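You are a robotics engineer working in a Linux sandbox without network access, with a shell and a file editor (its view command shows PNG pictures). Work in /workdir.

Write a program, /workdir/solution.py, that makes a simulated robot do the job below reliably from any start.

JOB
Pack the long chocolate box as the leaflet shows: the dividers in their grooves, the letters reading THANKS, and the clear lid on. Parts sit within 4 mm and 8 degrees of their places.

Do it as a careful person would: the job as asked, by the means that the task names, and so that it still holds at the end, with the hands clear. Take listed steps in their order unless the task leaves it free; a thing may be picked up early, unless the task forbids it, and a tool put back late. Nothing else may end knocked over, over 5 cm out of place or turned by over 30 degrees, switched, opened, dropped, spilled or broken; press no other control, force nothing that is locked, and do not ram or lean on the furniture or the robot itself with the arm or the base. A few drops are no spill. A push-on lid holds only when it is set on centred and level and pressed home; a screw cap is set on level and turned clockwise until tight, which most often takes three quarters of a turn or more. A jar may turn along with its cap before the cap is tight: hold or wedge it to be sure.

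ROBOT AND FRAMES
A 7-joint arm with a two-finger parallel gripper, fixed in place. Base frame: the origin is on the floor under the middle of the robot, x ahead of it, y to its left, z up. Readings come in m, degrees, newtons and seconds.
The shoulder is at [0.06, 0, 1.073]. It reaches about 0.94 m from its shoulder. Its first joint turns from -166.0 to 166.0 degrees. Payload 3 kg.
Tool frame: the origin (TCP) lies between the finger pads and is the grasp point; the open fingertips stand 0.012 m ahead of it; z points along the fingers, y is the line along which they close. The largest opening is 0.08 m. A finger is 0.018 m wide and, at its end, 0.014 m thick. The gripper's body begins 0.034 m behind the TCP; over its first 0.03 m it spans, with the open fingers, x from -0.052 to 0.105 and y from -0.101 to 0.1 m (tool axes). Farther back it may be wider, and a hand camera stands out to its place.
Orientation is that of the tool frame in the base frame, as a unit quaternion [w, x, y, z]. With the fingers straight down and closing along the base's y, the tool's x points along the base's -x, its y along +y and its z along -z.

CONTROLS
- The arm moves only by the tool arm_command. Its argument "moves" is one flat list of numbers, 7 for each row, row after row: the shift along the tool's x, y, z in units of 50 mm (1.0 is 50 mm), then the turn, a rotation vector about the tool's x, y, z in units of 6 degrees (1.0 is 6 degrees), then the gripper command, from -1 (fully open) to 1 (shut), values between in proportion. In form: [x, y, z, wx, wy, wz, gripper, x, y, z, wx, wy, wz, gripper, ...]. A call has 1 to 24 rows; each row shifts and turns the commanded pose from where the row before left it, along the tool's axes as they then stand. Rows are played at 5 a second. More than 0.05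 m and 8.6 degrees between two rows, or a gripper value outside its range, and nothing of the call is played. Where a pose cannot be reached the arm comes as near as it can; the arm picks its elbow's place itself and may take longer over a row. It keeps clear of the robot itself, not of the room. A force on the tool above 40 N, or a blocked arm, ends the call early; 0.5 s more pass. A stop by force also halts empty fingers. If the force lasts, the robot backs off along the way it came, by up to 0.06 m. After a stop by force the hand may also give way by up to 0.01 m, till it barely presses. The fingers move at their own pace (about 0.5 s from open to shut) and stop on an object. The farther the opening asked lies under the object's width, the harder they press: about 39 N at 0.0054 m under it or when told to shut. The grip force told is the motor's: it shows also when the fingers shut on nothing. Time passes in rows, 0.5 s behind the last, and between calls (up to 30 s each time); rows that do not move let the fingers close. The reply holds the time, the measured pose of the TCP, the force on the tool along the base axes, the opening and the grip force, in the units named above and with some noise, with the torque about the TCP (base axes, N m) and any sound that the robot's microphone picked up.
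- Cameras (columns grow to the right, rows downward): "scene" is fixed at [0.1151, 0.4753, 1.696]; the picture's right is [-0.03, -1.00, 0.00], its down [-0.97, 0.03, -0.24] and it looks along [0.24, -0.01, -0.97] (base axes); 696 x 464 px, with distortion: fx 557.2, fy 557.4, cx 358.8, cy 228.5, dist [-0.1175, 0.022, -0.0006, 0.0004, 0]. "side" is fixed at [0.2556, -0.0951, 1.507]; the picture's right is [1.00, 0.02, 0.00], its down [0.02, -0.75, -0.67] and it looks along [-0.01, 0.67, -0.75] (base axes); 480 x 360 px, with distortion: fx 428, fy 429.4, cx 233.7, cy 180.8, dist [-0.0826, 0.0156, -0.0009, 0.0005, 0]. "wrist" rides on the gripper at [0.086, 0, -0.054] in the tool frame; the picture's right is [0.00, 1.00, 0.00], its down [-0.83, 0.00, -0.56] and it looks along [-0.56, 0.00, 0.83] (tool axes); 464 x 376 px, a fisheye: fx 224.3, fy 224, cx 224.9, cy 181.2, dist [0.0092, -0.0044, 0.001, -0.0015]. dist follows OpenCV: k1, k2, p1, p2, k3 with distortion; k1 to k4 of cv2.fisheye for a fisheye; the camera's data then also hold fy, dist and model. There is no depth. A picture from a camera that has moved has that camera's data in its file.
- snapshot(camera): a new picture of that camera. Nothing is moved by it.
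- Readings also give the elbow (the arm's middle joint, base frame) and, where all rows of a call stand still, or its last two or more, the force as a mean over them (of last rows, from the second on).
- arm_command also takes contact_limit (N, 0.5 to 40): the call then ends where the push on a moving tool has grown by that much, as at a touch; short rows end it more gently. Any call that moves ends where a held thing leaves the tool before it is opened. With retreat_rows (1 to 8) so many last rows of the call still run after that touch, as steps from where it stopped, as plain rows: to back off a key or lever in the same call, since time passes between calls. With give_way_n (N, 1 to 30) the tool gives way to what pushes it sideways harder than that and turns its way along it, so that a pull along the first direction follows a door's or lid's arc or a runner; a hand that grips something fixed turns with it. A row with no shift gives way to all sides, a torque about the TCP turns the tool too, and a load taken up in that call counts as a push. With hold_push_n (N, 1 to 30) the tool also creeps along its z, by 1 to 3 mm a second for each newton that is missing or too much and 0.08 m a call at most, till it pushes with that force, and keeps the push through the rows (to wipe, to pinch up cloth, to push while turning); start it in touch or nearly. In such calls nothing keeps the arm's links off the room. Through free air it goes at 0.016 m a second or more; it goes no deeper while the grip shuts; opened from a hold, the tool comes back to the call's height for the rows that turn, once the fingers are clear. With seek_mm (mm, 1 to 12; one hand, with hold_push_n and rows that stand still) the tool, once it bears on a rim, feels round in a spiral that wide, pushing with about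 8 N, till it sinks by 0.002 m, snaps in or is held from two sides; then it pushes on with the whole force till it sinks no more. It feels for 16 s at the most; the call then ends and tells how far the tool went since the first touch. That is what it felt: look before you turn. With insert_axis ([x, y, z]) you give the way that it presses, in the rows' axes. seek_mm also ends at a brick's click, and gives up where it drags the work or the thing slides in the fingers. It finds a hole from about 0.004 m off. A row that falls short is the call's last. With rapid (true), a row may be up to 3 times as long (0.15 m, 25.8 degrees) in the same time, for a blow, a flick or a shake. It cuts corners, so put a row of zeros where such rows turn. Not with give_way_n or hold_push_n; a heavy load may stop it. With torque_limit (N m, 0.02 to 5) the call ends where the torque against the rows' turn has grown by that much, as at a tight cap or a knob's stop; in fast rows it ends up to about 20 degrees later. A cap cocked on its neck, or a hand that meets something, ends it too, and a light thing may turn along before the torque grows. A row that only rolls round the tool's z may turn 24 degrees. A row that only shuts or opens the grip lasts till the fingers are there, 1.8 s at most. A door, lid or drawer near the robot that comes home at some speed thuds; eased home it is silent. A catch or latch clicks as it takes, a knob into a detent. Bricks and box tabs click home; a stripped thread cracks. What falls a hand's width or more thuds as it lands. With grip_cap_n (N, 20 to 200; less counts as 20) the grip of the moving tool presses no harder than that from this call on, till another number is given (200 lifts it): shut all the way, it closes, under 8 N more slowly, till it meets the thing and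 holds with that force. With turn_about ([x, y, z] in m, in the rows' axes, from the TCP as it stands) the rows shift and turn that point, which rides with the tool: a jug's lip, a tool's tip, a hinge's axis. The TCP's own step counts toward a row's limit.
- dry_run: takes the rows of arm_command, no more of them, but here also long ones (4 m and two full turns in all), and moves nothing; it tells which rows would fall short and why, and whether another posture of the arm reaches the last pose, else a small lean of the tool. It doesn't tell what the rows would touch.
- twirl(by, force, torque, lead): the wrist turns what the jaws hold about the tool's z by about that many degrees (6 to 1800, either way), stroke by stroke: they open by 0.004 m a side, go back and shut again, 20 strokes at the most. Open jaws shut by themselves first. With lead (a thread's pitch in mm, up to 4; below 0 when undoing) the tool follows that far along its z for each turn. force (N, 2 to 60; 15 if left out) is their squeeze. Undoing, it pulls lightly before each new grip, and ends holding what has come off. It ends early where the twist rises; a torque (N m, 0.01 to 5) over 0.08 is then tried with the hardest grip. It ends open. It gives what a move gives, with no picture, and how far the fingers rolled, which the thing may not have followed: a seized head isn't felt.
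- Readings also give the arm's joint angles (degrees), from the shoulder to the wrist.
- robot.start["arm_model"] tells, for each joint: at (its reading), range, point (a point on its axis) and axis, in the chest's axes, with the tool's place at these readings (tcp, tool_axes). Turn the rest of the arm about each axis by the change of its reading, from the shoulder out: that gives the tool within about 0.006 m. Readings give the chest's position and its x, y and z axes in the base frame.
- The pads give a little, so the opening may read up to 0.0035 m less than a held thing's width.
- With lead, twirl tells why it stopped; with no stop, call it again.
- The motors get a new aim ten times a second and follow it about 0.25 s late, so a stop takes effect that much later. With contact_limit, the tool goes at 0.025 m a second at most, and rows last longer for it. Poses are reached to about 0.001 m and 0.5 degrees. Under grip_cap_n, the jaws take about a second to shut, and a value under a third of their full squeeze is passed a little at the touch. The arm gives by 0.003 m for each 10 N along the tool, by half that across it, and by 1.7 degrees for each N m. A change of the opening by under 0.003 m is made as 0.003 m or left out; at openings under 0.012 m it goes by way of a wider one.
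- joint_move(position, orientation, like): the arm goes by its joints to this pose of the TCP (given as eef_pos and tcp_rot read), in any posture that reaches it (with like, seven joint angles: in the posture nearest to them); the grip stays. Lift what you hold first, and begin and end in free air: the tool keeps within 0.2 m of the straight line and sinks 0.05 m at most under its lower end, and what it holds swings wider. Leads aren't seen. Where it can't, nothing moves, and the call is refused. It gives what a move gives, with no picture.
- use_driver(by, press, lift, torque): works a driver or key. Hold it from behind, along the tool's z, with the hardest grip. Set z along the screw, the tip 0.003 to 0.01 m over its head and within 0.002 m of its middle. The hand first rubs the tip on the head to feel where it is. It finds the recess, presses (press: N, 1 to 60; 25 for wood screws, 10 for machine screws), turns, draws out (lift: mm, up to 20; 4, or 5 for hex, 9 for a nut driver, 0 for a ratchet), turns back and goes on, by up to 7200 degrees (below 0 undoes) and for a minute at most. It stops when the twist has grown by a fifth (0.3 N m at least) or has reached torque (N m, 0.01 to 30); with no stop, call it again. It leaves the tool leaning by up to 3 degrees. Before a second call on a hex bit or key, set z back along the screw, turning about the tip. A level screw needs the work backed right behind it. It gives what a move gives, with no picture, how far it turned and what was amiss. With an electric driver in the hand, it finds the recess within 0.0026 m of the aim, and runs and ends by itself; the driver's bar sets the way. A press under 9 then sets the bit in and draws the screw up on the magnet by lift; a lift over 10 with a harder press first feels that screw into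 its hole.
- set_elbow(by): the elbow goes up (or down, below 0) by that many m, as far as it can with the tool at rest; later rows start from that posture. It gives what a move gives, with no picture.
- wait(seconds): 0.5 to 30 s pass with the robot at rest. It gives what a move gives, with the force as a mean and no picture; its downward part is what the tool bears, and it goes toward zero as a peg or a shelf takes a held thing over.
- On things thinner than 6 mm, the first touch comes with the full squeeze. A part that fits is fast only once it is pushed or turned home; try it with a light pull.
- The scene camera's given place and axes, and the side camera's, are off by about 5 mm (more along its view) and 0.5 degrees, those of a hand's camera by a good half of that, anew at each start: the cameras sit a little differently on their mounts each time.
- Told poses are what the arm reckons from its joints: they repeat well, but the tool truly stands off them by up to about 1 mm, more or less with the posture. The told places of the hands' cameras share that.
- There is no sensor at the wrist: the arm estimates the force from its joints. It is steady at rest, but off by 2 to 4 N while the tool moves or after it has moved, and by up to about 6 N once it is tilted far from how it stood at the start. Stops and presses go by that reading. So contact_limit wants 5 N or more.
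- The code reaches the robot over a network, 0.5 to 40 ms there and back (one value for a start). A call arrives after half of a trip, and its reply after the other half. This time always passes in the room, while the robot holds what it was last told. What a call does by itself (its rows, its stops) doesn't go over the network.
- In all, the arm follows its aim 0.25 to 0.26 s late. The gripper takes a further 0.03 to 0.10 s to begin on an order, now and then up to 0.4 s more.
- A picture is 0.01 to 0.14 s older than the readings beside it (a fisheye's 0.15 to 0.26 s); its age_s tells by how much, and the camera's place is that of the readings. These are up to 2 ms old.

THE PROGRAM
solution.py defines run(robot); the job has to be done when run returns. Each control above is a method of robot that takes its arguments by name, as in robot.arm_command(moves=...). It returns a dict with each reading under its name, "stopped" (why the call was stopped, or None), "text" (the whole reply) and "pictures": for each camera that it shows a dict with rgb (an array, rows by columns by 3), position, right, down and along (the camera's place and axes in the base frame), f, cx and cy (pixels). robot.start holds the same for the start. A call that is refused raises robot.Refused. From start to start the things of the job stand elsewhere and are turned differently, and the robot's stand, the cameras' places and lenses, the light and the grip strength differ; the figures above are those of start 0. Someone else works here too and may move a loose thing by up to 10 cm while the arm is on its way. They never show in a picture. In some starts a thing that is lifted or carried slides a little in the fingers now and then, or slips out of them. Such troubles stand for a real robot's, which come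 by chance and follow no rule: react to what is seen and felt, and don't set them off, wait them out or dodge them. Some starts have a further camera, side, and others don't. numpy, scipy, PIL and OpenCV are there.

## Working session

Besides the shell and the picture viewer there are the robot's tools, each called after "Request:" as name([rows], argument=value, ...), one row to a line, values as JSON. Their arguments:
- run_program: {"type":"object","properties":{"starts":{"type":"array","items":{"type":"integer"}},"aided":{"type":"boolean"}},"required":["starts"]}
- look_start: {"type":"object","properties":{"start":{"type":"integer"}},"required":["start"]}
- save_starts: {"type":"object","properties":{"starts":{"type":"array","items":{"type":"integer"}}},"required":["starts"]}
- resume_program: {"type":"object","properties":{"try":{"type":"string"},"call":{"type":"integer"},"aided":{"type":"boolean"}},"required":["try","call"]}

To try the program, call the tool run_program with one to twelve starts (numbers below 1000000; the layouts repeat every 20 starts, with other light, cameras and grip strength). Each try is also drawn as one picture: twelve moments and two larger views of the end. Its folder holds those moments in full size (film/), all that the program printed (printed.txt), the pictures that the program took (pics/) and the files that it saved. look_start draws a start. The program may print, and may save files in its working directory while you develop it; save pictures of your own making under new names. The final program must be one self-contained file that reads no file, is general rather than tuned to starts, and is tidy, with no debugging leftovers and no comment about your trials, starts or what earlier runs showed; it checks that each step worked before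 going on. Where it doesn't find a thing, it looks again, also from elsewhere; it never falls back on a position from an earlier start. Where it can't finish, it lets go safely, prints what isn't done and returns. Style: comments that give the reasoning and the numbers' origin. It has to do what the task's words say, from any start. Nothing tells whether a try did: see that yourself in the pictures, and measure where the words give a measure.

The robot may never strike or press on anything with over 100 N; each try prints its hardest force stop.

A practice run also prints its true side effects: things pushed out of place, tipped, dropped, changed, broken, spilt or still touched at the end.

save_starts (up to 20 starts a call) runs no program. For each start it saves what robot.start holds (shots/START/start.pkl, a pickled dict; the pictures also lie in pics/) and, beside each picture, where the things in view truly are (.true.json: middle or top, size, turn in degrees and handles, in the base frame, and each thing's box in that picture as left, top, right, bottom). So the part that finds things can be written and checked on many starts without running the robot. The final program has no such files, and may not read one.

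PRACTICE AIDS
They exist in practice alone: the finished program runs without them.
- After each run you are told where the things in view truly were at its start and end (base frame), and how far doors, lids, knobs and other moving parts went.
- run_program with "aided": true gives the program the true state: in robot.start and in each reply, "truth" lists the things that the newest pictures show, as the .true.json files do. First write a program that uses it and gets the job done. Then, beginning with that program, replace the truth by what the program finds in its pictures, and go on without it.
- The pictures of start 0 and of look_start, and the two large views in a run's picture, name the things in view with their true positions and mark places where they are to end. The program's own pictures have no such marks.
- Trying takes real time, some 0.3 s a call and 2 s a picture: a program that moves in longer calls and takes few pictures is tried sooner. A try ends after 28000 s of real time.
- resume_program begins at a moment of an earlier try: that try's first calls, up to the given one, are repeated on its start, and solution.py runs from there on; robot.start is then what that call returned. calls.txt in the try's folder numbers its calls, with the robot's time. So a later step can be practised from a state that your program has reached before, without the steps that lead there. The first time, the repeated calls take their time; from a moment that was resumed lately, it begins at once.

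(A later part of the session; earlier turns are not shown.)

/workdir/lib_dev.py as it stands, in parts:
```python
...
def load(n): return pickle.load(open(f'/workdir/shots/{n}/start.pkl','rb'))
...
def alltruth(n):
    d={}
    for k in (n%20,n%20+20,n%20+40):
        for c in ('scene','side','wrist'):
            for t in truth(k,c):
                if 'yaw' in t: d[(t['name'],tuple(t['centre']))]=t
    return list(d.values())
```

```bash
cd /workdir && cat src/b_vision.py src/c_parts.py
```

```text
# ------------------------------------------------------------------------------------- pictures

# The wrist camera in the tool frame, as told; the true mount is a few mm off (see calibrate).
MOUNT = pose((85.6, -0.4, -52.9), np.array([[0, 1, 0], [-0.8268, 0, -0.5625], [-0.5625, 0, 0.8268]]).T)

# Colours as (log red/green, log blue/green), once the picture is balanced so that the table top
# has TABLE_RGB. Shadows and exposure leave such ratios alone.
TABLE_RGB = np.array([95.0, 115.0, 145.0])
HUES = dict(table=(-0.19, 0.23), white=(-0.02, 0.03), gold=(0.18, -0.88), wood=(0.24, -0.35),
            plum=(0.45, 0.3), ribbon=(0.55, 0.75), T=(0.4, 0.21), H=(0.09, -0.68),
            A=(-0.3, -0.36), N=(-0.33, 0.32), K=(0.42, -0.46), S=(0.19, 0.42))
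# Mixes of red, green and blue that bring out the edges between the parts' colours.
MIXES = dict(light=(0.33, 0.34, 0.33), blue=(0, 0, 1), green=(0, 1, 0), yellow=(0.4, 0.4, -0.8),
             gold=(0, 0.65, -1), warm=(0.6, 0, -0.6), violet=(0.5, -1, 0.5))


def hand_blocks(opening):
    """The fingers and the hand's body in the tool frame."""
    blocks = [Block((-28, -102, -100), (28, 102, -34))]
    for side in (1, -1):
        pad = opening / 2
        blocks += [Block((-9.5, side * pad, -8), (9.5, side * (pad + 14), 12)),
                   Block((-10.5, side * (pad + 3), -20), (10.5, side * (pad + 21), -8)),
                   Block((-11.5, side * (pad + 8), -34), (11.5, side * (pad + 28), -20))]
    return blocks


class View:
    """A picture of the wrist camera, with the tool's pose at that moment."""

    def __init__(self, picture, opening, mount, gain):
        axes = np.column_stack([picture[name] for name in ('right', 'down', 'along')])
        told = pose(np.multiply(picture['position'], 1000) - (0, 0, TABLE_HEIGHT),
                    Rotation.from_matrix(axes).as_matrix())
        self.tool = told @ inv(MOUNT)
        self.mount = mount
        self.picture = picture
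        self.hand = [block.moved(self.tool) for block in hand_blocks(opening)]
        self.balance(gain)

    def balance(self, gain):
        self.rgb = (self.picture['rgb'] * gain).astype(np.float32)
        logs = np.log(cv2.GaussianBlur(self.rgb, (0, 0), 0.7) + 4)
        self.hue = logs[..., [0, 2]] - logs[..., [1]]
        self.channels = {}

    @property
    def camera(self):
        return self.tool @ self.mount

    def project(self, points, camera=None):
        """Pixels of points, by the fisheye model."""
        local = apply(inv(self.camera if camera is None else camera), points)
        off_axis = np.hypot(local[..., 0], local[..., 1]) + 1e-9
        angle = np.arctan2(off_axis, local[..., 2])
        lens = self.picture
        scale = angle * np.polyval([*lens['dist'][::-1], 1], angle ** 2) / off_axis
        return local[..., :2] * scale[..., None] * (lens['f'], lens['fy']) + (lens['cx'], lens['cy'])

    def sees(self, points, blocks=()):
        """Which points are in the picture, and hidden neither by the hand nor by the blocks."""
        pixels = self.project(points)
        size = np.array(self.rgb.shape[1::-1])
        seen = ((pixels > 4) & (pixels < size - 5)).all(-1)
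        seen &= np.linalg.norm(pixels - size / 2, axis=-1) < 225      # the lens's round field
        for block in [*self.hand, *blocks]:
            seen[seen] = ~block.hides(points[seen], self.camera[:3, 3])
        return seen

    def channel(self, name):
        """A grey picture: a mix of the colours, or for a letter how far (in percent) the hue has
        gone from that of the table or board towards the letter's."""
        if name not in self.channels:
            if name in MIXES:
                image = self.rgb @ np.float32(MIXES[name])
            else:
                ways = [np.subtract(HUES[name], HUES[ground]) for ground in ('table', 'white')]
                offset = self.hue - HUES[name]
                image = 100 + 100 * np.min([offset @ way / (way @ way) for way in ways], 0)
                aside = np.min([np.abs(offset @ (way[1], -way[0])) / np.linalg.norm(way) for way in ways], 0)
                image = np.clip(image, -20, 110) * (1 - ramp(aside, 0.14, 0.3))
            self.channels[name] = image.astype(np.float32)
        return self.channels[name]


def ramp(values, low, high):
    return np.clip((values - low) / (high - low), 0, 1)


def sample(image, pixels):
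    """The image's values at a two-dimensional array of pixels."""
    return cv2.remap(image, pixels.astype(np.float32), None, cv2.INTER_LINEAR,
                     borderMode=cv2.BORDER_REPLICATE)


# --------------------------------------------------------------------------------- edge fitting

class Model:
    """A part's visible edges as sample points, and the blocks that it is made of."""

    def __init__(self, edges, blocks=()):
        """An edge is (from, to, samples, the direction in which the channel grows, channel). One
        that shows only as part of the outline adds the normals of its two faces."""
        rows = [(np.add(a, np.subtract(b, a) * (i + 0.5) / count), np.subtract(b, a), rising, name,
                 faces or np.zeros((2, 3)))
                for a, b, count, rising, name, *faces in edges for i in range(count)]
        self.points, self.along, self.rising, self.names, self.faces = map(np.array, zip(*rows))
        self.along = self.along / np.linalg.norm(self.along, axis=1, keepdims=True)
        self.blocks = list(blocks)

    def at(self, where):
        return [block.moved(where) for block in self.blocks]


def outline(x, y, z, channel, sign, counts):
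    """The four edges of a level rectangle; the channel grows outward for sign 1."""
    edges = []
    for s in (1, -1):
        edges += [((2 - x, s * y, z), (x - 2, s * y, z), counts[0], (0, s * sign, 0), channel),
                  ((s * x, 2 - y, z), (s * x, y - 2, z), counts[1], (s * sign, 0, 0), channel)]
    return edges


SIGNS = np.array([(x, y, z) for x in (1, -1) for y in (1, -1) for z in (1, -1)])


def body_edges(half, inset, counts, channel, middle=(0, 0, 0)):
    """The twelve edges of a cuboid, each used where it forms the outline. Seen aslant, a rounded
    edge's outline lies inside the sharp corner: by `inset`."""
    edges, unit = [], np.eye(3)
    for i, j, k in ((0, 1, 2), (1, 2, 0), (2, 0, 1)):
        for s, t in SIGNS[:4, 1:]:
            corner = (s * unit[i] + t * unit[j]) * np.subtract(half, inset) + middle
            length = 0.85 * unit[k] * half
            edges.append((corner - length, corner + length, counts[k], -s * unit[i] - t * unit[j], channel,
                          s * unit[i], t * unit[j]))
    return edges


PROFILE_STEP = 0.25     # px between the samples across an edge


def edge_profiles(model, view, where, blocks, reach):
    """For the model's visible points: their indices, pixels, image normals, and the slope of the
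    picture along each normal, out to `reach` pixels either way."""
    points = apply(where, model.points)
    beside = apply(where, model.points + 0.8 * model.rising)
    blocks = [*blocks, *model.at(where)]
    pixels = view.project(points)
    along = view.project(apply(where, model.points + 0.1 * model.along)) - pixels
    along /= np.linalg.norm(along, axis=1, keepdims=True) + 1e-12
    normals = along[:, ::-1] * (-1, 1)
    rise = ((view.project(beside) - pixels) * normals).sum(1)
    normals *= np.sign(rise)[:, None]
    facing = np.einsum('nfk,nk->nf', model.faces, apply(inv(where), view.camera[:3, 3]) - model.points)
    shows = np.where(model.faces.any((1, 2)), facing.prod(1) < 0, view.sees(beside, blocks))
    index = np.flatnonzero(shows & view.sees(points, blocks) & (np.abs(rise) > 0.1))
    offsets = np.arange(-reach - 1, reach + 1.01, PROFILE_STEP)
    values = np.zeros((len(index), len(offsets)))
    for name in set(model.names[index]):
        mine = model.names[index] == name
        i = index[mine]
        across = pixels[i, None] + normals[i, None] * offsets[:, None]
        for aside in (-0.7, 0, 0.7):
            values[mine] += sample(view.channel(name), across + aside * along[i, None]) / 3
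    slopes = ndimage.gaussian_filter1d(values, 2.4, axis=1, order=1, mode='nearest') / PROFILE_STEP
    return index, pixels[index], normals[index], slopes[:, 4:-4]


def best_draw(slopes, jacobian, sigma, reach):
    """Of many random changes of the pose, the one that lays most points on edges."""
    strength = ndimage.gaussian_filter1d(np.clip(slopes / 12, -0.3, 1), reach / 2.5, axis=1, mode='constant')
    random, best = np.random.default_rng(0), np.zeros(len(sigma))
    for spread in (1, 0.4, 0.15):
        draws = best + random.normal(size=(1000, len(sigma))) * sigma * spread
        draws[0] = best
        columns = np.clip((draws @ jacobian.T + reach) / PROFILE_STEP + 0.5, 0, slopes.shape[1] - 1)
        scores = strength[np.arange(len(slopes)), columns.astype(int)].mean(1)
        best = draws[np.argmax(scores - 0.002 * ((draws / sigma) ** 2).sum(1))]
    return best


def nearest_edges(slopes, reach):
    """The offset of the strongest near edge in each profile, and whether there is one."""
    offsets = np.arange(slopes.shape[1]) * PROFILE_STEP - reach
    left, middle, right = slopes[:, :-2], slopes[:, 1:-1], slopes[:, 2:]
    peaks = (middle >= left) & (middle > right) & (middle > 3)
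    merit = np.where(peaks, middle * np.exp(-(offsets[1:-1] / reach) ** 2), 0)
    at = np.arange(len(slopes)), merit.argmax(1)
    vertex = (left[at] - right[at]) / np.minimum(2 * (left[at] - 2 * middle[at] + right[at]), -1e-9)
    return offsets[1:-1][at[1]] + PROFILE_STEP * np.clip(vertex, -1, 1), peaks.any(1)


def fit(model, views, guess, sigma, blocks=(), reach=8):
    """Move a model from its guessed pose until its edges lie on those of the pictures.

    sigma tells how far off the guess may be, along and about the model's axes. Returns the pose
    and the share of the visible edges that were found where the model has them.
    """
    sigma, x, share = np.add(sigma, 1e-3), np.zeros(6), 0.0
    for stage, reach in enumerate((reach, 3, 2, 1.5, 1.5)):
        slopes, jacobian, by_hue = [], [], []
        for view in views:
            index, pixels, normals, profile = edge_profiles(model, view, guess @ step(x), blocks, reach)
            nudged = [view.project(apply(guess @ step(x + nudge), model.points[index])) for nudge in 0.01 * np.eye(6)]
            slopes.append(profile)
            jacobian.append(((nudged - pixels) * normals).sum(2).T / 0.01)
            by_hue += [name not in MIXES for name in model.names[index]]
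        slopes, jacobian = np.vstack(slopes), np.vstack(jacobian)
        if len(slopes) < 6:
            return guess, 0.0
        if stage == 0:
            x = best_draw(slopes, jacobian, sigma, reach)
            continue
        # Blur makes the brighter side's hue spread, by some 0.7 px: one more unknown, lest the
        # size of an outline be mistaken for its distance.
        jacobian, spread, start = np.column_stack([jacobian, by_hue]), np.r_[sigma, 0.7], np.r_[x, 0]
        offsets, found = nearest_edges(slopes, reach)
        change = np.zeros(7)
        for _ in range(6):      # least squares with Cauchy weights; an edge is good to 0.5 px
            misses = offsets - jacobian @ change
            weights = found / (1 + (3 * misses / reach) ** 2) / 0.5 ** 2
            change = np.linalg.solve(jacobian.T * weights @ jacobian + np.diag(spread ** -2),
                                     jacobian.T @ (weights * offsets) - start / spread ** 2)
        x = x + change[:6]
        share = np.mean(found & (np.abs(misses) < 0.9))
    return guess @ step(x), share


def fit_mount(model, views, sightings, guess):
    """The camera's mount and a level model's pose that best explain where each view alone has it."""
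    points = [model.points[view.sees(apply(seen, model.points))][::5] for view, seen in zip(views, sightings)]
    pixels = [view.project(apply(seen, own)) for view, seen, own in zip(views, sightings, points)]
    # The mount is told to some 3 mm and 0.3 degrees, and the table's height is known.
    sigma = np.array([3, 3, 3, 0.3, 0.3, 0.3, 10, 10, 0.5, 0.05, 0.05, 2])

    def misses(x):
        mount, where = MOUNT @ step(x[:6]), guess @ step(x[6:])
        # The arm's own errors shift all points of a view alike, so each counts for little.
        return np.concatenate([(view.project(apply(where, own), view.tool @ mount) - seen).ravel() / 3
                               for view, own, seen in zip(views, points, pixels)] + [x / sigma])
    x = least_squares(misses, np.zeros(12), loss='soft_l1').x
    return MOUNT @ step(x[:6]), guess @ step(x[6:])

# ---------------------------------------------------------------------------------------- parts

WORD = 'THANKS'
PITCH = 35.5            # from groove to groove
FLOOR, RIM = 4.0, 18.0  # the box's floor and the top of its walls, over the table
CARD = np.array([19.0, 1.0, 13.0])          # half sizes
LETTER = np.array([15.0, 15.0, 12.0])
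LID = np.array([111.0, 25.0, 16.0])
PLATE = np.array([30.0, 90.0, 5.0])         # of the dividers' rack


def box_model():
    """A gold base, plum walls, and cream liners with the grooves between them. x is the long way."""
    edges = (outline(108, 22, RIM, 'green', 1, (20, 8)) + outline(108, 22, FLOOR, 'yellow', 1, (20, 8))
             + body_edges((115.5, 29.5, 2), 0.2, (24, 10, 0), 'yellow', (0, 0, 2)))
    blocks = [centred(115.5, 29.5, 0, FLOOR)]
    for s in (1, -1):
        blocks += [Block((-108, s * 16.5, FLOOR), (108, s * 22, RIM)),
                   Block((s * 105.5, -22, FLOOR), (s * 108, 22, RIM))]
        edges.append(((s * 105.5, -14, FLOOR), (s * 105.5, 14, FLOOR), 6, (-s, 0, 0), 'yellow'))
        for cell in range(6):
            a, b = (cell - 3) * PITCH + 2, (cell - 2) * PITCH - 2
            edges += [((a + 2, s * 19.5, RIM), (b - 2, s * 19.5, RIM), 4, (0, -s, 0), 'light'),
                      ((a + 2, s * 16.5, RIM), (b - 2, s * 16.5, RIM), 4, (0, s, 0), 'blue')]
            if cell > 0:
                edges += [((x, s * 17.2, RIM), (x, s * 18.8, RIM), 2, (way, 0, 0), 'blue')
                          for x, way in ((a, 1), (a - 4, -1))]
    return Model(edges, blocks)


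def rack_model():
    """A wooden plate with five slot frames, 36 mm apart along y."""
    edges = body_edges(PLATE, 0.3, (14, 24, 0), 'warm', (0, 0, 5))
    return Model(edges, [centred(30, 90, 0, 10)] + [centred(21.2, 2.8, 10, 18, shift(y=36 * i))
                                                    for i in range(-2, 3)])


def lid_model():
    """Of the clear lid only two gold lines on its top and the ribbon round its middle show."""
    x, y, z = LID
    edges = []
    for s in (1, -1):
        for t in (1, -1):
            edges += [((t * 8, s * y, z), (t * (x - 3), s * y, z), 12, (0, -s, 0), 'yellow'),
                      ((t * 8, s * (y - 3), z), (t * (x - 3), s * (y - 3), z), 12, (0, s, 0), 'yellow'),
                      ((t * (x - 1), s * (y - 1.8), z), (t * (x - 1), s * (y - 1.2), z), 2, (-t, 0, 0), 'yellow'),
                      ((t * 4, s * y, 3 - z), (t * 4, s * y, z - 5), 4, (-t, 0, 0), 'violet')]
        edges += [((s * 4, 4 - y, z), (s * 4, y - 4, z), 8, (-s, 0, 0), 'violet'),
                  ((-3, s * y, -z), (3, s * y, -z), 3, (0, 0, 1), 'violet')]
    return Model(edges)


def held_card_model():
    """A held divider is seen edge on, as a strip from its near lower to its far upper corner."""
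    x, y, z = CARD
    edges = [((x, -0.3, -z), (x, 0.3, -z), 5, (0, 0, 1), 'gold'), ((-x, -0.3, z), (-x, 0.3, z), 5, (1, 0, 0), 'gold')]
    return Model(edges + [((x, s * y, 4 - z), (x, s * y, z - 2), 8, (0, -s, 0), 'yellow') for s in (1, -1)])


def seated_card_model():
    """A divider in the box is gold on gold; only its ends, over the walls, stand out."""
    return Model([edge for s in (1, -1) for edge in body_edges((3, 1, 6), 0, (4, 3, 8), 'gold', (s * 16, 0, 7))
                  if all(normal[2] >= 0 and s * normal[0] >= 0 for normal in edge[-2:])])


LEAN = turn(x=-27)      # the leaflet leans back from its foot, which lies along x


def leaflet_model():
    corner = [apply(LEAN, [(s * 210, 0, 3), (s * 210, 0, 290)]) for s in (1, -1)]
    edges = [((-205, 0, 0), (205, 0, 0), 40, LEAN[:3, 2], 'light'),
             (*corner[0], 25, (-1, 0, 0), 'light'), (*corner[1], 25, (1, 0, 0), 'light')]
    return Model(edges, [Block((-210, 0, 0), (210, 3, 297), LEAN), Block((-210, 60, 0), (210, 195, 100))])


def s_curve():
    half = [(5.8, 6.6), (2.8, 8.9), (0, 9.3), (-4.2, 8.3), (-6.5, 4.7), (-4.7, 1.5), (0, 0)]
    return [half, [(-x, -y) for x, y in half]]


# The piped letters as strokes, 2.3 mm wide; x is the reader's right, y is up.
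STROKES = dict(T=[[(-7, 9), (7, 9)], [(0, 9), (0, -9.5)]],
               H=[[(-7.1, 9), (-7.1, -9)], [(7.1, 9), (7.1, -9)], [(-7.1, 0), (7.1, 0)]],
               A=[[(-7.2, -9.3), (0, 8.7), (7.2, -9.3)], [(-4.5, -3.3), (4.5, -3.3)]],
               N=[[(-7.1, -9), (-7.1, 9), (7.1, -9), (7.1, 9)]],
               K=[[(-6.2, 9), (-6.2, -9)], [(-6, -1), (6.6, 9)], [(-1.8, 1.2), (7.2, -9.3)]],
               S=s_curve())
TWO_WAY = 'HNS'         # these read the same when turned half round


def segments_of(letter):
    return [(np.array(a), np.array(b)) for line in STROKES[letter] for a, b in zip(line, line[1:])]


def stroke_distance(letter, points):
    """How far points of the top face are from the middle of the nearest stroke."""
    gaps = []
    for a, b in segments_of(letter):
        share = np.clip((points - a) @ (b - a) / ((b - a) @ (b - a)), 0, 1)
        gaps.append(np.linalg.norm(points - a - share[..., None] * (b - a), axis=-1))
    return np.min(gaps, 0)


BOX, RACK, LID_MODEL, LEAFLET = box_model(), rack_model(), lid_model(), leaflet_model()
HELD_CARD, SEATED_CARD = held_card_model(), seated_card_model()
```

```bash
cd /workdir && cat src/d_survey.py src/e_letters.py; cat rp.py dev/log.py tr.sh; ls; ls runs | tail -20
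```

```text
# --------------------------------------------------------------------------------------- survey

def table_gain(view, centre):
    """Gains for red, green and blue that give the table top its usual colour. The table is the
    commonest colour around the middle of the work."""
    grid = np.mgrid[-250:250:5, -250:250:5, 0:1].reshape(3, 100, 100).transpose(1, 2, 0) + (*centre, 0)
    pixels, seen = view.project(grid), view.sees(grid)
    colours, hues = sample(view.rgb, pixels)[seen], sample(view.hue, pixels)[seen]
    bluish = hues[:, 1] - hues[:, 0] > np.percentile(hues[:, 1] - hues[:, 0], 80) - 0.08
    return TABLE_RGB / np.median(colours[bluish], 0)


def likeness(view, name, width):
    """How like the named colour each pixel is, from 0 to 1."""
    return np.exp(-0.5 * ((view.hue - np.float32(HUES[name])) ** 2).sum(-1) / width ** 2)


def whiteness(view):
    return ramp(likeness(view, 'white', 0.12), 0.1, 0.5) * ramp(view.channel('light'), 100, 140)


def tableness(view):
    return ramp(likeness(view, 'table', 0.08), 0.2, 0.6) * ramp(view.channel('light'), 30, 50)


def gold_lines(view):
    yellow = view.channel('yellow')
    return ramp(cv2.GaussianBlur(yellow, (0, 0), 0.7) - cv2.medianBlur(yellow, 5), 2, 12)


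def letter_colour(view, letter):
    """How surely a pixel is the letter's. Its glossy sides take on much of the table's colour."""
    least = 55 if letter == 'N' else 40
    return ramp(view.channel(letter), least - 10, least + 10) * ramp(view.channel('light'), 30, 45)


class Chart:
    """The table seen from straight above, put together from several views."""
    CELL, REACH = 2.5, 600

    def __init__(self, views, centre):
        self.views, self.origin = views, np.subtract(centre, self.REACH)
        line = np.arange(0, 2 * self.REACH, self.CELL)
        self.xy = np.stack(np.meshgrid(line, line), -1) + self.origin
        self.blocks, self.lookups = [], {}

    def hide(self, blocks):
        self.blocks, self.lookups = self.blocks + blocks, {}

    def lookup(self, view, height):
        """The pixel and the weight of each cell, worked out on a coarser grid."""
        size = self.xy.shape[:2]
        coarse = cv2.resize(self.xy, None, fx=0.25, fy=0.25, interpolation=cv2.INTER_AREA)
        points = np.dstack([coarse, np.full(coarse.shape[:2], height)])
        seen = view.sees(points, self.blocks + [block.grown(4) for block in view.hand])
        # Things far out in a picture are small and seen from the side: they count less.
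        weight = seen * (300 / np.linalg.norm(points - view.camera[:3, 3], axis=-1)) ** 4
        return cv2.resize(view.project(points), size), cv2.resize(weight, size)

    def layer(self, measure, height):
        """A measure of the pictures at that height, as a mean of the views that see the spot."""
        if height not in self.lookups:
            self.lookups[height] = [self.lookup(view, height) for view in self.views]
        total = sum(sample(measure(view).astype(np.float32), pixels) * weight
                    for view, (pixels, weight) in zip(self.views, self.lookups[height]))
        return (total / (sum(weight for _, weight in self.lookups[height]) + 1e-3)).astype(np.float32)

    def covered(self, where, x, y):
        """The cells under a rectangle of half sizes x and y."""
        return (np.abs((self.xy - where[:2, 3]) @ levelled(where)[:2, :2]) < (x, y)).all(-1)

    def peaks(self, score, count, apart):
        """The cells and scores of the best places, each some mm from the better ones."""
        score, found = score.copy(), []
        for _ in range(count):
            cell = np.unravel_index(score.argmax(), score.shape)
            found.append((cell, score[cell]))
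            score[np.linalg.norm(self.xy - self.xy[cell], axis=-1) < apart] = -np.inf
        return found

    def match(self, probes, span, count=3):
        """The level poses that suit a template best. A probe is (layer, weight, rectangles); the
        layer's mean over the rectangles (x0, x1, y0, y1) goes into the score with that weight."""
        size = len(self.xy)
        best, angles = np.full((size, size), -np.inf), np.zeros((size, size))
        for angle in np.arange(0, span, 3.0):
            matrix = cv2.getRotationMatrix2D((size / 2, size / 2), angle, 1)
            score = np.zeros((size, size), np.float32)
            for layer, weight, rectangles in probes:
                turned = cv2.warpAffine(layer, matrix, (size, size))
                for rectangle in rectangles:
                    x0, x1, y0, y1 = np.round(np.divide(rectangle, self.CELL)).astype(int)
                    mean = cv2.blur(turned, (x1 - x0 + 1, y1 - y0 + 1), anchor=(0, 0))
                    score += weight / len(rectangles) * np.roll(mean, (-y0, -x0), (0, 1))
            score = cv2.warpAffine(score, matrix, (size, size), flags=cv2.WARP_INVERSE_MAP)
            angles[score > best] = angle
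            best = np.maximum(best, score)
        return [flat(*self.xy[cell], angles[cell]) for cell, _ in self.peaks(best, count, 25)]

    def find(self, model, probes, least, span=180, height=0.0):
        """The best match whose edges then fit the pictures too, or None."""
        for guess in self.match(probes, span):
            where, share = fit(model, self.views, guess @ shift(z=height), (5, 5, 2, 0, 0, 2), self.blocks, 6)
            if share > least:
                return where
        return None


def block_probes(layer, x, y):
    """A template: the layer is high on a rectangle, and low along its sides and ends."""
    return [(layer, 1, [(-x, x, -y, y)]),
            (layer, -0.5, [(-x, x, y + 5, y + 12), (-x, x, -y - 12, -y - 5)]),
            (layer, -0.5, [(x + 5, x + 12, -y, y), (-x - 12, -x - 5, -y, y)])]


def find_leaflet(chart):
    white, table = chart.layer(whiteness, 0), chart.layer(tableness, 0)
    return chart.find(LEAFLET, [(white, 1.5, [(-205, 205, 5, 30)]), (table, 0.5, [(-205, 205, -20, -5)]),
                                (white, -1, [(-205, 205, -20, -5)]),
                                (white, -0.7, [(218, 240, 0, 20), (-240, -218, 0, 20)])], 0.75, 360)


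def find_box(chart, taken):
    solid = chart.layer(lambda view: 1 - np.maximum(tableness(view), whiteness(view)), 10)
    gold = chart.layer(lambda view: ramp(-view.hue[..., 1], 0.35, 0.7), 10)
    return chart.find(BOX, block_probes(solid * ~taken, 115, 29) + block_probes(0.5 * gold, 115, 29), 0.42)


def find_rack(chart, taken):
    warm = chart.layer(lambda view: ramp(view.hue[..., 0] - view.hue[..., 1], 0.1, 0.4), 10)
    return chart.find(RACK, block_probes(warm * ~taken, 30, 90), 0.55)


def find_lid(chart, taken):
    lines = chart.layer(gold_lines, 32) * ~taken
    ribbon = chart.layer(lambda view: ramp(view.channel('violet'), 20, 50), 32)
    return chart.find(LID_MODEL, [(lines, 1, [(-108, 108, 22, 25), (-108, 108, -25, -22)]),
                                  (lines, -1, [(-108, 108, -15, 15)]), (ribbon, 0.3, [(-3, 3, -22, 22)])],
                      0.4, height=LID[2])


def bare_table(chart):
    """The cells where the table top shows: blue patches larger than any tile of the floor."""
    labels, _ = ndimage.label(ndimage.binary_opening(chart.layer(tableness, 0) > 0.6, np.ones((3, 3))))
    return (labels > 0) & (np.bincount(labels.ravel())[labels] * chart.CELL ** 2 > 80 ** 2)


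def find_letter(chart, letter, allowed):
    """Likely places of a letter, the best first: letter-sized patches of its colour."""
    colour = chart.layer(lambda view: letter_colour(view, letter), 22)
    inner, outer = cv2.blur(colour, (11, 11)), cv2.blur(colour, (27, 27))
    score = (inner - 1.5 * outer) * allowed
    return [chart.xy[cell] for cell, value in chart.peaks(score, 3, 40) if value > 0.15]


# ------------------------------------------------------------------------ measuring a letter

ROUNDING = 1.5          # of a letter's edges
PIPING = 12.4           # the height of the strokes over its middle
COMPASS = np.array([(np.cos(a), np.sin(a)) for a in np.radians(np.arange(0, 360, 11.25))])


class Silhouette:
    """A letter's outline in one view: how far it reaches in each direction of the COMPASS, on a
    plane through its rough place that faces the camera."""

    def __init__(self, view, letter, near, blocks):
        eye = view.camera[:3, 3]
        self.view, self.depth = view, np.linalg.norm(near - eye)
        ahead = (near - eye) / self.depth
        right = np.cross(view.camera[:3, 1], ahead)
        right /= np.linalg.norm(right)
        self.frame = pose(eye, np.column_stack([right, np.cross(ahead, right), ahead]))
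        line = np.arange(-50, 50.1, 0.5)
        plane = np.stack(np.meshgrid(line, line), -1)
        points = apply(self.frame, np.dstack([plane, np.full(plane.shape[:2], self.depth)]))
        seen = view.sees(points, blocks)
        mask = (sample(letter_colour(view, letter), view.project(points)) > 0.5) & seen
        mask = ndimage.binary_fill_holes(ndimage.binary_opening(mask, np.ones((3, 3))))
        labels, _ = ndimage.label(ndimage.binary_opening(mask, np.ones((7, 7))))
        sizes = np.bincount(labels.ravel(), np.exp(-(plane ** 2).sum(-1) / 30 ** 2).ravel(), 2)
        patch = labels == sizes[1:].argmax() + 1
        patch = ndimage.binary_dilation(patch, iterations=3, mask=mask)
        self.found = 450 < patch.sum() * 0.25 < 2200        # mm^2; a face has 750 to 900
        if self.found:
            reaches = plane[patch] @ COMPASS.T
            self.reach = reaches.max(0) + 0.15
            # Where something covers the letter, the patch's border is not the letter's.
            self.sure = ndimage.binary_erosion(seen, iterations=3)[patch][reaches.argmax(0)]
            self.middle = apply(self.frame, (*2 * self.reach @ COMPASS / len(COMPASS), self.depth))

    def at_height(self, z):
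        eye = self.frame[:3, 3]
        return eye + (self.middle - eye) * (z - eye[2]) / (self.middle[2] - eye[2])

    def misses(self, where):
        corners = apply(inv(self.frame) @ where, SIGNS * (LETTER - ROUNDING))
        reach = ((corners[:, :2] @ COMPASS.T + ROUNDING) * self.depth / corners[:, 2:]).max(0)
        return (reach - self.reach) * self.sure


def foot_of(where):
    """The height of a letter's lowest point."""
    return apply(where, SIGNS * (LETTER - ROUNDING))[:, 2].min() - ROUNDING


def fit_silhouettes(silhouettes, guess):
    """The pose near a guess whose outlines suit best, after the cost of its misses."""
    def misses(x):
        where = shift(*x[:3]) @ guess @ turn(*x[3:])
        # It can't be sunk into the table, and lies more likely flat than aslant.
        rest = [2 * min(foot_of(where), 0), *(0.01 * x[3:5])]
        return np.concatenate([s.misses(where) for s in silhouettes] + [rest])
    best = least_squares(misses, np.zeros(6), loss='cauchy', f_scale=0.6, max_nfev=25)
    return best.cost, shift(*best.x[:3]) @ guess @ turn(*best.x[3:])


def facing(where, view):
    """The cosine between a frame's z axis and the way to the camera."""
    towards = view.camera[:3, 3] - apply(where, (0, 0, LETTER[2]))
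    return towards @ where[:3, 2] / np.linalg.norm(towards)


def legibility(letter, where, view):
    """How well the top face, at this pose, correlates with the letter's strokes."""
    face = np.stack(np.meshgrid(*[np.arange(-12, 12.1, 0.75)] * 2), -1)
    points = apply(where, np.dstack([face, np.full(face.shape[:2], PIPING)]))
    seen = view.sees(points)
    if facing(where, view) < 0.25 or seen.mean() < 0.6:
        return 0.0
    ink = ramp(-stroke_distance(letter, face), -2.2, -0.6)[seen]
    light = sample(view.channel('light'), view.project(points))[seen]
    # A bare face has next to no contrast; the added 4 grey levels keep its noise from correlating.
    return -np.mean((ink - ink.mean()) * (light - light.mean())) / (ink.std() * np.hypot(light.std(), 4))


def read_letter(letter, shapes, views):
    """Of the poses that have the outline of one of the shapes, the one that the strokes show, and
    whether they show at all. If not, they are taken to be on the face that was seen least."""
    options = [shape @ turn(x=flip) @ turn(z=spin) for shape in shapes for flip in (0, 180) for spin in (0, 90, 180, 270)]
    scores = [max(legibility(letter, option, view) for view in views) for option in options]
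    if max(scores) > 0.45:
        return options[int(np.argmax(scores))], True
    return min(options[:8], key=lambda option: max(facing(option, view) for view in views)), False


def stroke_edges(letter):
    edges = []
    for a, b in segments_of(letter):
        across = np.array([a[1] - b[1], b[0] - a[0]]) / np.linalg.norm(b - a)
        for share in np.linspace(0, 1, int(np.linalg.norm(b - a) / 1.5) + 2)[1:-1]:
            for s in (1, -1):
                point = a + share * (b - a) + s * 1.15 * across
                if stroke_distance(letter, point + s * across) > 1.9:
                    edges.append(((*point - 0.01 * (b - a), PIPING), (*point + 0.01 * (b - a), PIPING), 1,
                                  (*s * across, 0), 'light'))
    return edges


def letter_model(letter, strokes=True):
    edges = body_edges(LETTER, 0.3 * ROUNDING, (10, 10, 8), letter) + (stroke_edges(letter) if strokes else [])
    return Model(edges, [Block(2 - LETTER, LETTER - 2)])


def letter_pose(letter, silhouettes, near, blocks):
    """A letter's pose from its outlines, whether its strokes were seen, and how well it all fits."""
    views = [silhouette.view for silhouette in silhouettes]
    rough = min((fit_silhouettes(silhouettes, flat(*near[:2], spin, near[2])) for spin in (0, 22, 45, 67)),
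                key=lambda result: result[0])[1]
    # It is nearly a cube, so any of its axes may be the short one.
    shapes = sorted((fit_silhouettes(silhouettes, rough @ axis) for axis in (turn(), turn(x=90), turn(y=90))),
                    key=lambda result: result[0])
    where, read = read_letter(letter, [shape for _, shape in shapes], views)
    where, share = fit(letter_model(letter, read), views, where, (2, 2, 2, 8, 8, 3), blocks, 6)
    # Tilts of a few degrees are errors of the fit: a letter either lies flat or is propped up.
    up = np.abs(where[2, :3]).argmax()
    axis = where[:3, up] * np.sign(where[2, up])
    if axis[2] > np.cos(np.radians(6)):
        where = pose(where[:3, 3], turn(*np.degrees(np.cross(axis, (0, 0, 1))))[:3, :3] @ where[:3, :3])
    foot = foot_of(where)
    for ground in (0, 8):       # the table, or the setting board
        if abs(foot - ground) < 3:
            where = raised(where, ground - foot)
    return where, read, share

from lib_dev import *
import main as M
from main import *
np.set_printoptions(suppress=True,linewidth=200)
class Run:
    def __init__(s,d):
        s.d=glob.glob(f'/workdir/runs/{d}*')[0]; s.P=pics(s.d); f=glob.glob(s.d+'/**/fits.pkl',recursive=True); s.F=pickle.load(open(f[0],'rb')) if f else []
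    def view(s,t):
        v=View(s.P[t[0]],t[1],t[2],t[3]); v.number=t[0]; return v
    def get(s,i):
        f=s.F[i]; B=lambda l:[Block(-h,h,fr) for fr,h in l]
        m=Model.__new__(Model); m.__dict__.update(f['model']); m.blocks=B(m.blocks)
        return m,[s.view(t) for t in f['views']],f['guess'],f['sigma'],B(f['blocks']),f['reach']
    def list(s,a=0,b=None):
        for i,f in list(enumerate(s.F))[a:b]: print(i,f['caller'],[t[0] for t in f['views']],len(f['model']['points']),round(f['out'][1],2),six_of(inv(f['guess'])@f['out'][0]).round(1),'z',f['out'][0][2,3].round(1))
def overlay(m,v,W,blocks=(),k=3,pad=25,size=None):
    im=up(v.rgb.clip(0,255).astype(np.uint8),k).copy()
    i,px,n,sl=edge_profiles(m,v,W,blocks,2)
    if len(i):
        off,f=nearest_edges(sl,2)
        for p,o,ok in zip(px,off,f): cv2.circle(im,(int((p[0]+.5)*k*16-8),int((p[1]+.5)*k*16-8)),20,(0,255,0) if ok and abs(o)<.9 else (255,0,0),-1,cv2.LINE_AA,4)
    else: px=v.project(W[None,:3,3])
    if size:
        c=((px.min(0)+px.max(0))/2*k).astype(int); im=cv2.copyMakeBorder(im,size[1],size[1],size[0],size[0],0); im=im[c[1]+size[1]//2:c[1]+size[1]*3//2,c[0]+size[0]//2:c[0]+size[0]*3//2].copy()
    cv2.putText(im,str(getattr(v,'number','')),(4,16),0,.55,(255,255,0),1)
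    return im
def shows(r,idx,k=2.5,size=(800,500),cols=2):
    ims=[]
    for i in idx:
        m,vs,g,s,b,_=r.get(i); ims.append(overlay(m,vs[-1],r.F[i]['out'][0],b,k,size=size))
    save('a.png',grid(ims,cols))
class FakeArm:
    opening=80
def packer(parts,**k):
    p=Packer.__new__(Packer); p.arm=FakeArm(); p.parts=Parts(parts); p.grooves=set(); p.cells=set(); p.slots=set(range(5)); p.held=p.grip=None; p.__dict__.update(k); return p
def state(d,i):
    s=pickle.load(open(glob.glob(f'/workdir/runs/{d}*')[0]+'/state.pkl','rb'))
    if i is None: return [(k,x['call'],x['what']) for k,x in enumerate(s)]
    s=dict(s[i]); p=packer(s.pop('parts'),**s); p.arm.tool=s['tool']; p.chart=Chart([],s['centre']); return p
import pickle as _pk, traceback as _tb, copy as _cp
_LOG=[]; _N=[0]; _CALL=[0]
_look=Workplace.look
def _lk(self,*a,**k):
    v=_look(self,*a,**k); _N[0]+=1; v.number=_N[0]; v.opening=self.arm.width; v.gain=np.median(v.rgb[100:250,100:350].reshape(-1,3)/np.maximum(v.picture['rgb'][100:250,100:350].reshape(-1,3),1),0); return v
Workplace.look=_lk
_mv=Arm.move
def _move(self,*g,**k):
    try: return _mv(self,*g,**k)
    finally:
        with open('trace.txt','a') as o: o.write(f"      miss {six_of(inv(g[-1])@self.tool).round(1)}\n")
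Arm.move=_move
_fit=fit
def fit(model,views,guess,sigma,blocks=(),reach=8):
    vs=[(v.number,v.opening,v.mount.copy(),v.gain) for v in views]
    r=_fit(model,views,guess,sigma,blocks,reach)
    _LOG.append(dict(model=dict(model.__dict__,blocks=[(b.frame,b.half) for b in model.blocks]),views=vs,guess=guess,sigma=sigma,blocks=[(b.frame,b.half) for b in blocks],reach=reach,out=r,caller='/'.join(f.name for f in _tb.extract_stack()[-4:-1])))
    return r
_STATE=[]
_att=Packer.attempt
def attempt(self,action,*a):
    _STATE.append(dict(call=_CALL[0],what=(action.__name__,*a),parts=dict(self.parts),grooves=set(self.grooves),cells=set(self.cells),slots=set(self.slots),mount=self.mount,tool=self.arm.tool,bare=self.bare,centre=self.centre))
    return _att(self,action,*a)
Packer.attempt=attempt
_run=run
class _R:
    def __init__(s,r): s._r=r; s.start=r.start; s.Refused=r.Refused
    def __getattr__(s,n):
        def f(**k):
            r=getattr(s._r,n)(**k); _CALL[0]+=1
            with open('trace.txt','a') as o:
                o.write(f"{_CALL[0]} pic{_N[0]+(n=='snapshot')} {n} {'/'.join(f.name for f in _tb.extract_stack()[7:-1] if f.name not in ('attempt','_move','play','_lk','look','<genexpr>'))} rows={len(k.get('moves',[]))//7} t={r.get('time_s')} p={r.get('eef_pos')} f={r.get('force')} w={r.get('grip_width')} {r.get('stopped') or ''} {r['text'][:200] if r.get('would fall short') else ''} {r.get('sound') or r.get('sounds') or ''}\n")
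            return r
        return f
def run(robot):
    np.set_printoptions(suppress=True,linewidth=200)
    open('trace.txt','w').close()
    try: _run(_R(robot))
    finally: _pk.dump(_LOG,open('fits.pkl','wb')); _pk.dump(_STATE,open('state.pkl','wb'))
#!/bin/bash
# tr.sh run first last
grep -v dry_run /workdir/runs/$1/trace.txt | paste -sd' ' | sed 's/ \([0-9]* pic[0-9]\)/\n\1/g' | sed 's/arm_command //; s/  */ /g; s/rows=0 t=None.*//; s/place_[a-z]*\///; s/: the force on the tool changed by as much as was asked[^m]*mm[^m]*/ TOUCH /; s/look_over\/look_from/lo/; s/\/move//' | awk -v a=$2 -v b=$3 '$1>=a && $1<=b' | cut -c1-220
build.py
c1.py
cal0.npy
dev
ed.py
lib_dev.py
ls.py
m1.py
m2.py
main.py
meas.py
pics
rp.py
runs
shots
show.py
solution.py
src
src_v1
start0
t.py
t2.py
t_let.py
t_survey.py
tour2.pkl
tr.sh
v
008_start21
008_start22
008_start23
008_start25
008_start32
008_start49
008_start54
008_start6
008_start8
009_start4
010_start4
011_start4
011_start7
012_start4
013_start4
013_start7
014_start3
014_start6
014_start7
014_start8
```

```bash
cd /workdir && cat runs/014_start3/printed.txt | head -30; grep -n "dry_run" runs/014_start3/trace.txt | tail -12 | cut -c1-420; python - <<'E'
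from rp import *
s=pickle.load(open('shots/3/start.pkl','rb'))
print(s['arm_model'])
print([k for k in s])
E
```

```text
place_letter K : there is no free way
place_letter K : there is no free way
place_letter K : there is no free way
place_letter K : there is no free way
place_letter K : there is no free way
FAILED gave up
387:274 pic48 dry_run place_letter/fetch_letter/measure_letter/look_from/go/way_to/accepts rows=7 t=None p=None f=None w=None  would fall short: row 6 (row 6: joint 4 at its end (1 is at the shoulder); short by 0.033 m and 0.0 degrees; another posture of the arm reaches the last pose) 
388:275 pic48 dry_run place_letter/fetch_letter/measure_letter/look_from/go/way_to/accepts rows=9 t=None p=None f=None w=None  would fall short: row 7, 8, 9 (row 7: the arm would meet the robot's body; short by 0.032 m and 0.0 degrees; another posture of the arm reaches the last pose) 
389:276 pic48 dry_run place_letter/fetch_letter/measure_letter/look_from/go/way_to/accepts rows=7 t=None p=None f=None w=None  would fall short: row 6, 7 (row 6: the arm would meet the robot's body; short by 0.051 m and 0.0 degrees; another posture of the arm reaches the last pose) 
391:278 pic48 dry_run place_letter/fetch_letter/measure_letter/look_from/go/way_to/accepts rows=1 t=None p=None f=None w=None   
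395:281 pic49 dry_run place_letter/fetch_letter/measure_letter/look_from/go/way_to/accepts rows=3 t=None p=None f=None w=None  would fall short: row 3 (row 3: joint 4 at its end (1 is at the shoulder); short by 0.019 m and 0.0 degrees; another posture of the arm reaches the last pose) 
396:282 pic49 dry_run place_letter/fetch_letter/measure_letter/look_from/go/way_to/accepts rows=5 t=None p=None f=None w=None  would fall short: row 5 (row 5: joint 4 at its end (1 is at the shoulder); short by 0.012 m and 0.0 degrees; another posture of the arm reaches the last pose) 
397:283 pic49 dry_run place_letter/fetch_letter/measure_letter/look_from/go/way_to/accepts rows=5 t=None p=None f=None w=None  would fall short: row 4 (row 4: joint 4 at its end (1 is at the shoulder); short by 0.024 m and 0.0 degrees; another posture of the arm reaches the last pose) 
398:284 pic49 dry_run place_letter/fetch_letter/measure_letter/look_from/go/way_to/accepts rows=7 t=None p=None f=None w=None  would fall short: row 6 (row 6: joint 4 at its end (1 is at the shoulder); short by 0.019 m and 0.0 degrees; another posture of the arm reaches the last pose) 
399:285 pic49 dry_run place_letter/fetch_letter/measure_letter/look_from/go/way_to/accepts rows=7 t=None p=None f=None w=None  would fall short: row 6 (row 6: joint 4 at its end (1 is at the shoulder); short by 0.031 m and 0.0 degrees; another posture of the arm reaches the last pose) 
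400:286 pic49 dry_run place_letter/fetch_letter/measure_letter/look_from/go/way_to/accepts rows=7 t=None p=None f=None w=None  would fall short: row 6 (row 6: joint 4 at its end (1 is at the shoulder); short by 0.031 m and 0.0 degrees; another posture of the arm reaches the last pose) 
401:287 pic49 dry_run place_letter/fetch_letter/measure_letter/look_from/go/way_to/accepts rows=9 t=None p=None f=None w=None  would fall short: row 7, 8, 9 (row 7: the arm would meet the robot's body; short by 0.029 m and 0.0 degrees; another posture of the arm reaches the last pose) 
402:288 pic49 dry_run place_letter/fetch_letter/measure_letter/look_from/go/way_to/accepts rows=7 t=None p=None f=None w=None  would fall short: row 6, 7 (row 6: the arm would meet the robot's body; short by 0.047 m and 0.0 degrees; another posture of the arm reaches the last pose) 
{'at': [13.01, -16.88, 0.07, 145.54, 0.04, 51.32, 13.07], 'range': [[-164.0, 164.0], [-99.0, 99.0], [-164.0, 164.0], [6.0, 174.0], [-164.0, 164.0], [-33.0, 179.0], [-209.0, 119.0]], 'point': [[0.06, 0.0, 0.0], [0.06, 0.0, 0.0], [-0.0294, -0.0207, 0.3024], [0.0475, -0.0028, 0.3263], [0.3898, 0.0767, 0.1509], [0.3898, 0.0767, 0.1509], [0.4755, 0.0966, 0.0439]], 'axis': [[0.0, 0.0, 1.0], [-0.2252, 0.9743, 0.0], [-0.2829, -0.0654, 0.9569], [-0.2263, 0.9741, -0.0003], [0.7606, 0.1765, -0.6248], [-0.2258, 0.9742, 0.0003], [0.0002, 0.0003, -1.0]], 'slides': [False, False, False, False, False, False, False], 'tcp': [0.4755, 0.0966, -0.0561], 'tool_axes': [[-1.0, 0.0004, -0.0002], [0.0004, 1.0, 0.0003], [0.0002, 0.0003, -1.0]]}
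['stopped', 'text', 'time_s', 'eef_pos', 'tcp_rot', 'force', 'moment', 'grip_width', 'gripper_force', 'joint angles', 'elbow', 'chest position', 'chest axes', 'pictures', 'arm_model']
```

```bash
cd /workdir && cat lib_dev.py | head -60; ls runs/014_start3; tail -5 runs/014_start3/calls.txt | cut -c1-300
```

```text
import pickle, json, numpy as np, cv2
def load(n): return pickle.load(open(f'/workdir/shots/{n}/start.pkl','rb'))
def truth(n,c='scene'): return json.load(open(f'/workdir/shots/{n}/pics/000_{c}.true.json'))['things']
def save(name,im): cv2.imwrite('/workdir/v/'+name,cv2.cvtColor(np.ascontiguousarray(im).astype(np.uint8),cv2.COLOR_RGB2BGR))
def up(im,k): return cv2.resize(im,None,fx=k,fy=k,interpolation=cv2.INTER_CUBIC)
from scipy.spatial.transform import Rotation as Rot
def Rq(q): return Rot.from_quat([q[1],q[2],q[3],q[0]]).as_matrix()
def grid(ims,n):
    ims=list(ims)
    while len(ims)%n: ims.append(np.zeros_like(ims[0]))
    return np.vstack([np.hstack(ims[i:i+n]) for i in range(0,len(ims),n)])
import glob,os
def rundir(k): return sorted(glob.glob(f'/workdir/runs/{k:03d}_*'))
def pics(d,cam='wrist'):
    out=[]
    for f in sorted(glob.glob(f'{d}/pics/*_{cam}.json'),key=lambda f:int(os.path.basename(f).split('_')[0])):
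        p=json.load(open(f)); p={k:(np.array(v) if isinstance(v,list) else v) for k,v in p.items()}
        p['rgb']=cv2.imread(f[:-4]+'png')[...,::-1].copy(); p['n']=int(os.path.basename(f).split('_')[0]); out.append(p)
    return out
def alltruth(n):
    d={}
    for k in (n%20,n%20+20,n%20+40):
        for c in ('scene','side','wrist'):
            for t in truth(k,c):
                if 'yaw' in t: d[(t['name'],tuple(t['centre']))]=t
    return list(d.values())
calls.txt
film
film.png
fits.pkl
pics
printed.txt
solution.py
state.pkl
trace.txt
284 286.8 s dry_run
285 286.8 s dry_run
286 286.8 s dry_run
287 286.8 s dry_run
288 286.9 s dry_run
```

```bash
cd /workdir && python - <<'E'
from rp import *
for n in range(20):
    T=alltruth(n); s=load(n)
    out=[]
    seen=set()
    for t in T:
        c=np.array(t['centre'])*1000
        nm=t['name']
        if (nm,round(c[0]),round(c[1])) in seen: continue
        seen.add((nm,round(c[0]),round(c[1])))
        r=np.hypot(c[0]-60,c[1])
        if r<380: out.append(f"{nm[:18]} r{r:.0f} az{np.degrees(np.arctan2(c[1],c[0]-60)):.0f} z{c[2]:.0f}")
    print(n,out)
E
```

```text
0 []
1 []
2 []
3 ['long chocolate box r319 az31 z729', 'yellow letter choc r300 az-3 z736', 'green letter choco r370 az11 z732', 'orange letter choc r232 az-6 z732', 'purple letter choc r204 az8 z732']
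4 ['green letter choco r323 az-33 z732', 'orange letter choc r349 az2 z732']
5 ['pink letter chocol r304 az-73 z732', 'yellow letter choc r257 az-63 z732', 'green letter choco r323 az-49 z732']
6 ['pink letter chocol r308 az-1 z732', 'yellow letter choc r362 az20 z732', 'pink letter chocol r308 az-1 z732']
7 []
8 []
9 []
10 []
11 []
12 []
13 ['green letter choco r312 az40 z732', 'orange letter choc r356 az31 z732', 'green letter choco r312 az40 z732']
14 []
15 []
16 ['pink letter chocol r295 az-67 z732', 'yellow letter choc r354 az-42 z732', 'green letter choco r282 az-54 z732', 'purple letter choc r301 az-25 z732']
17 []
18 ['pink letter chocol r349 az56 z732', 'green letter choco r377 az35 z732']
19 ['pink letter chocol r379 az9 z732']
```

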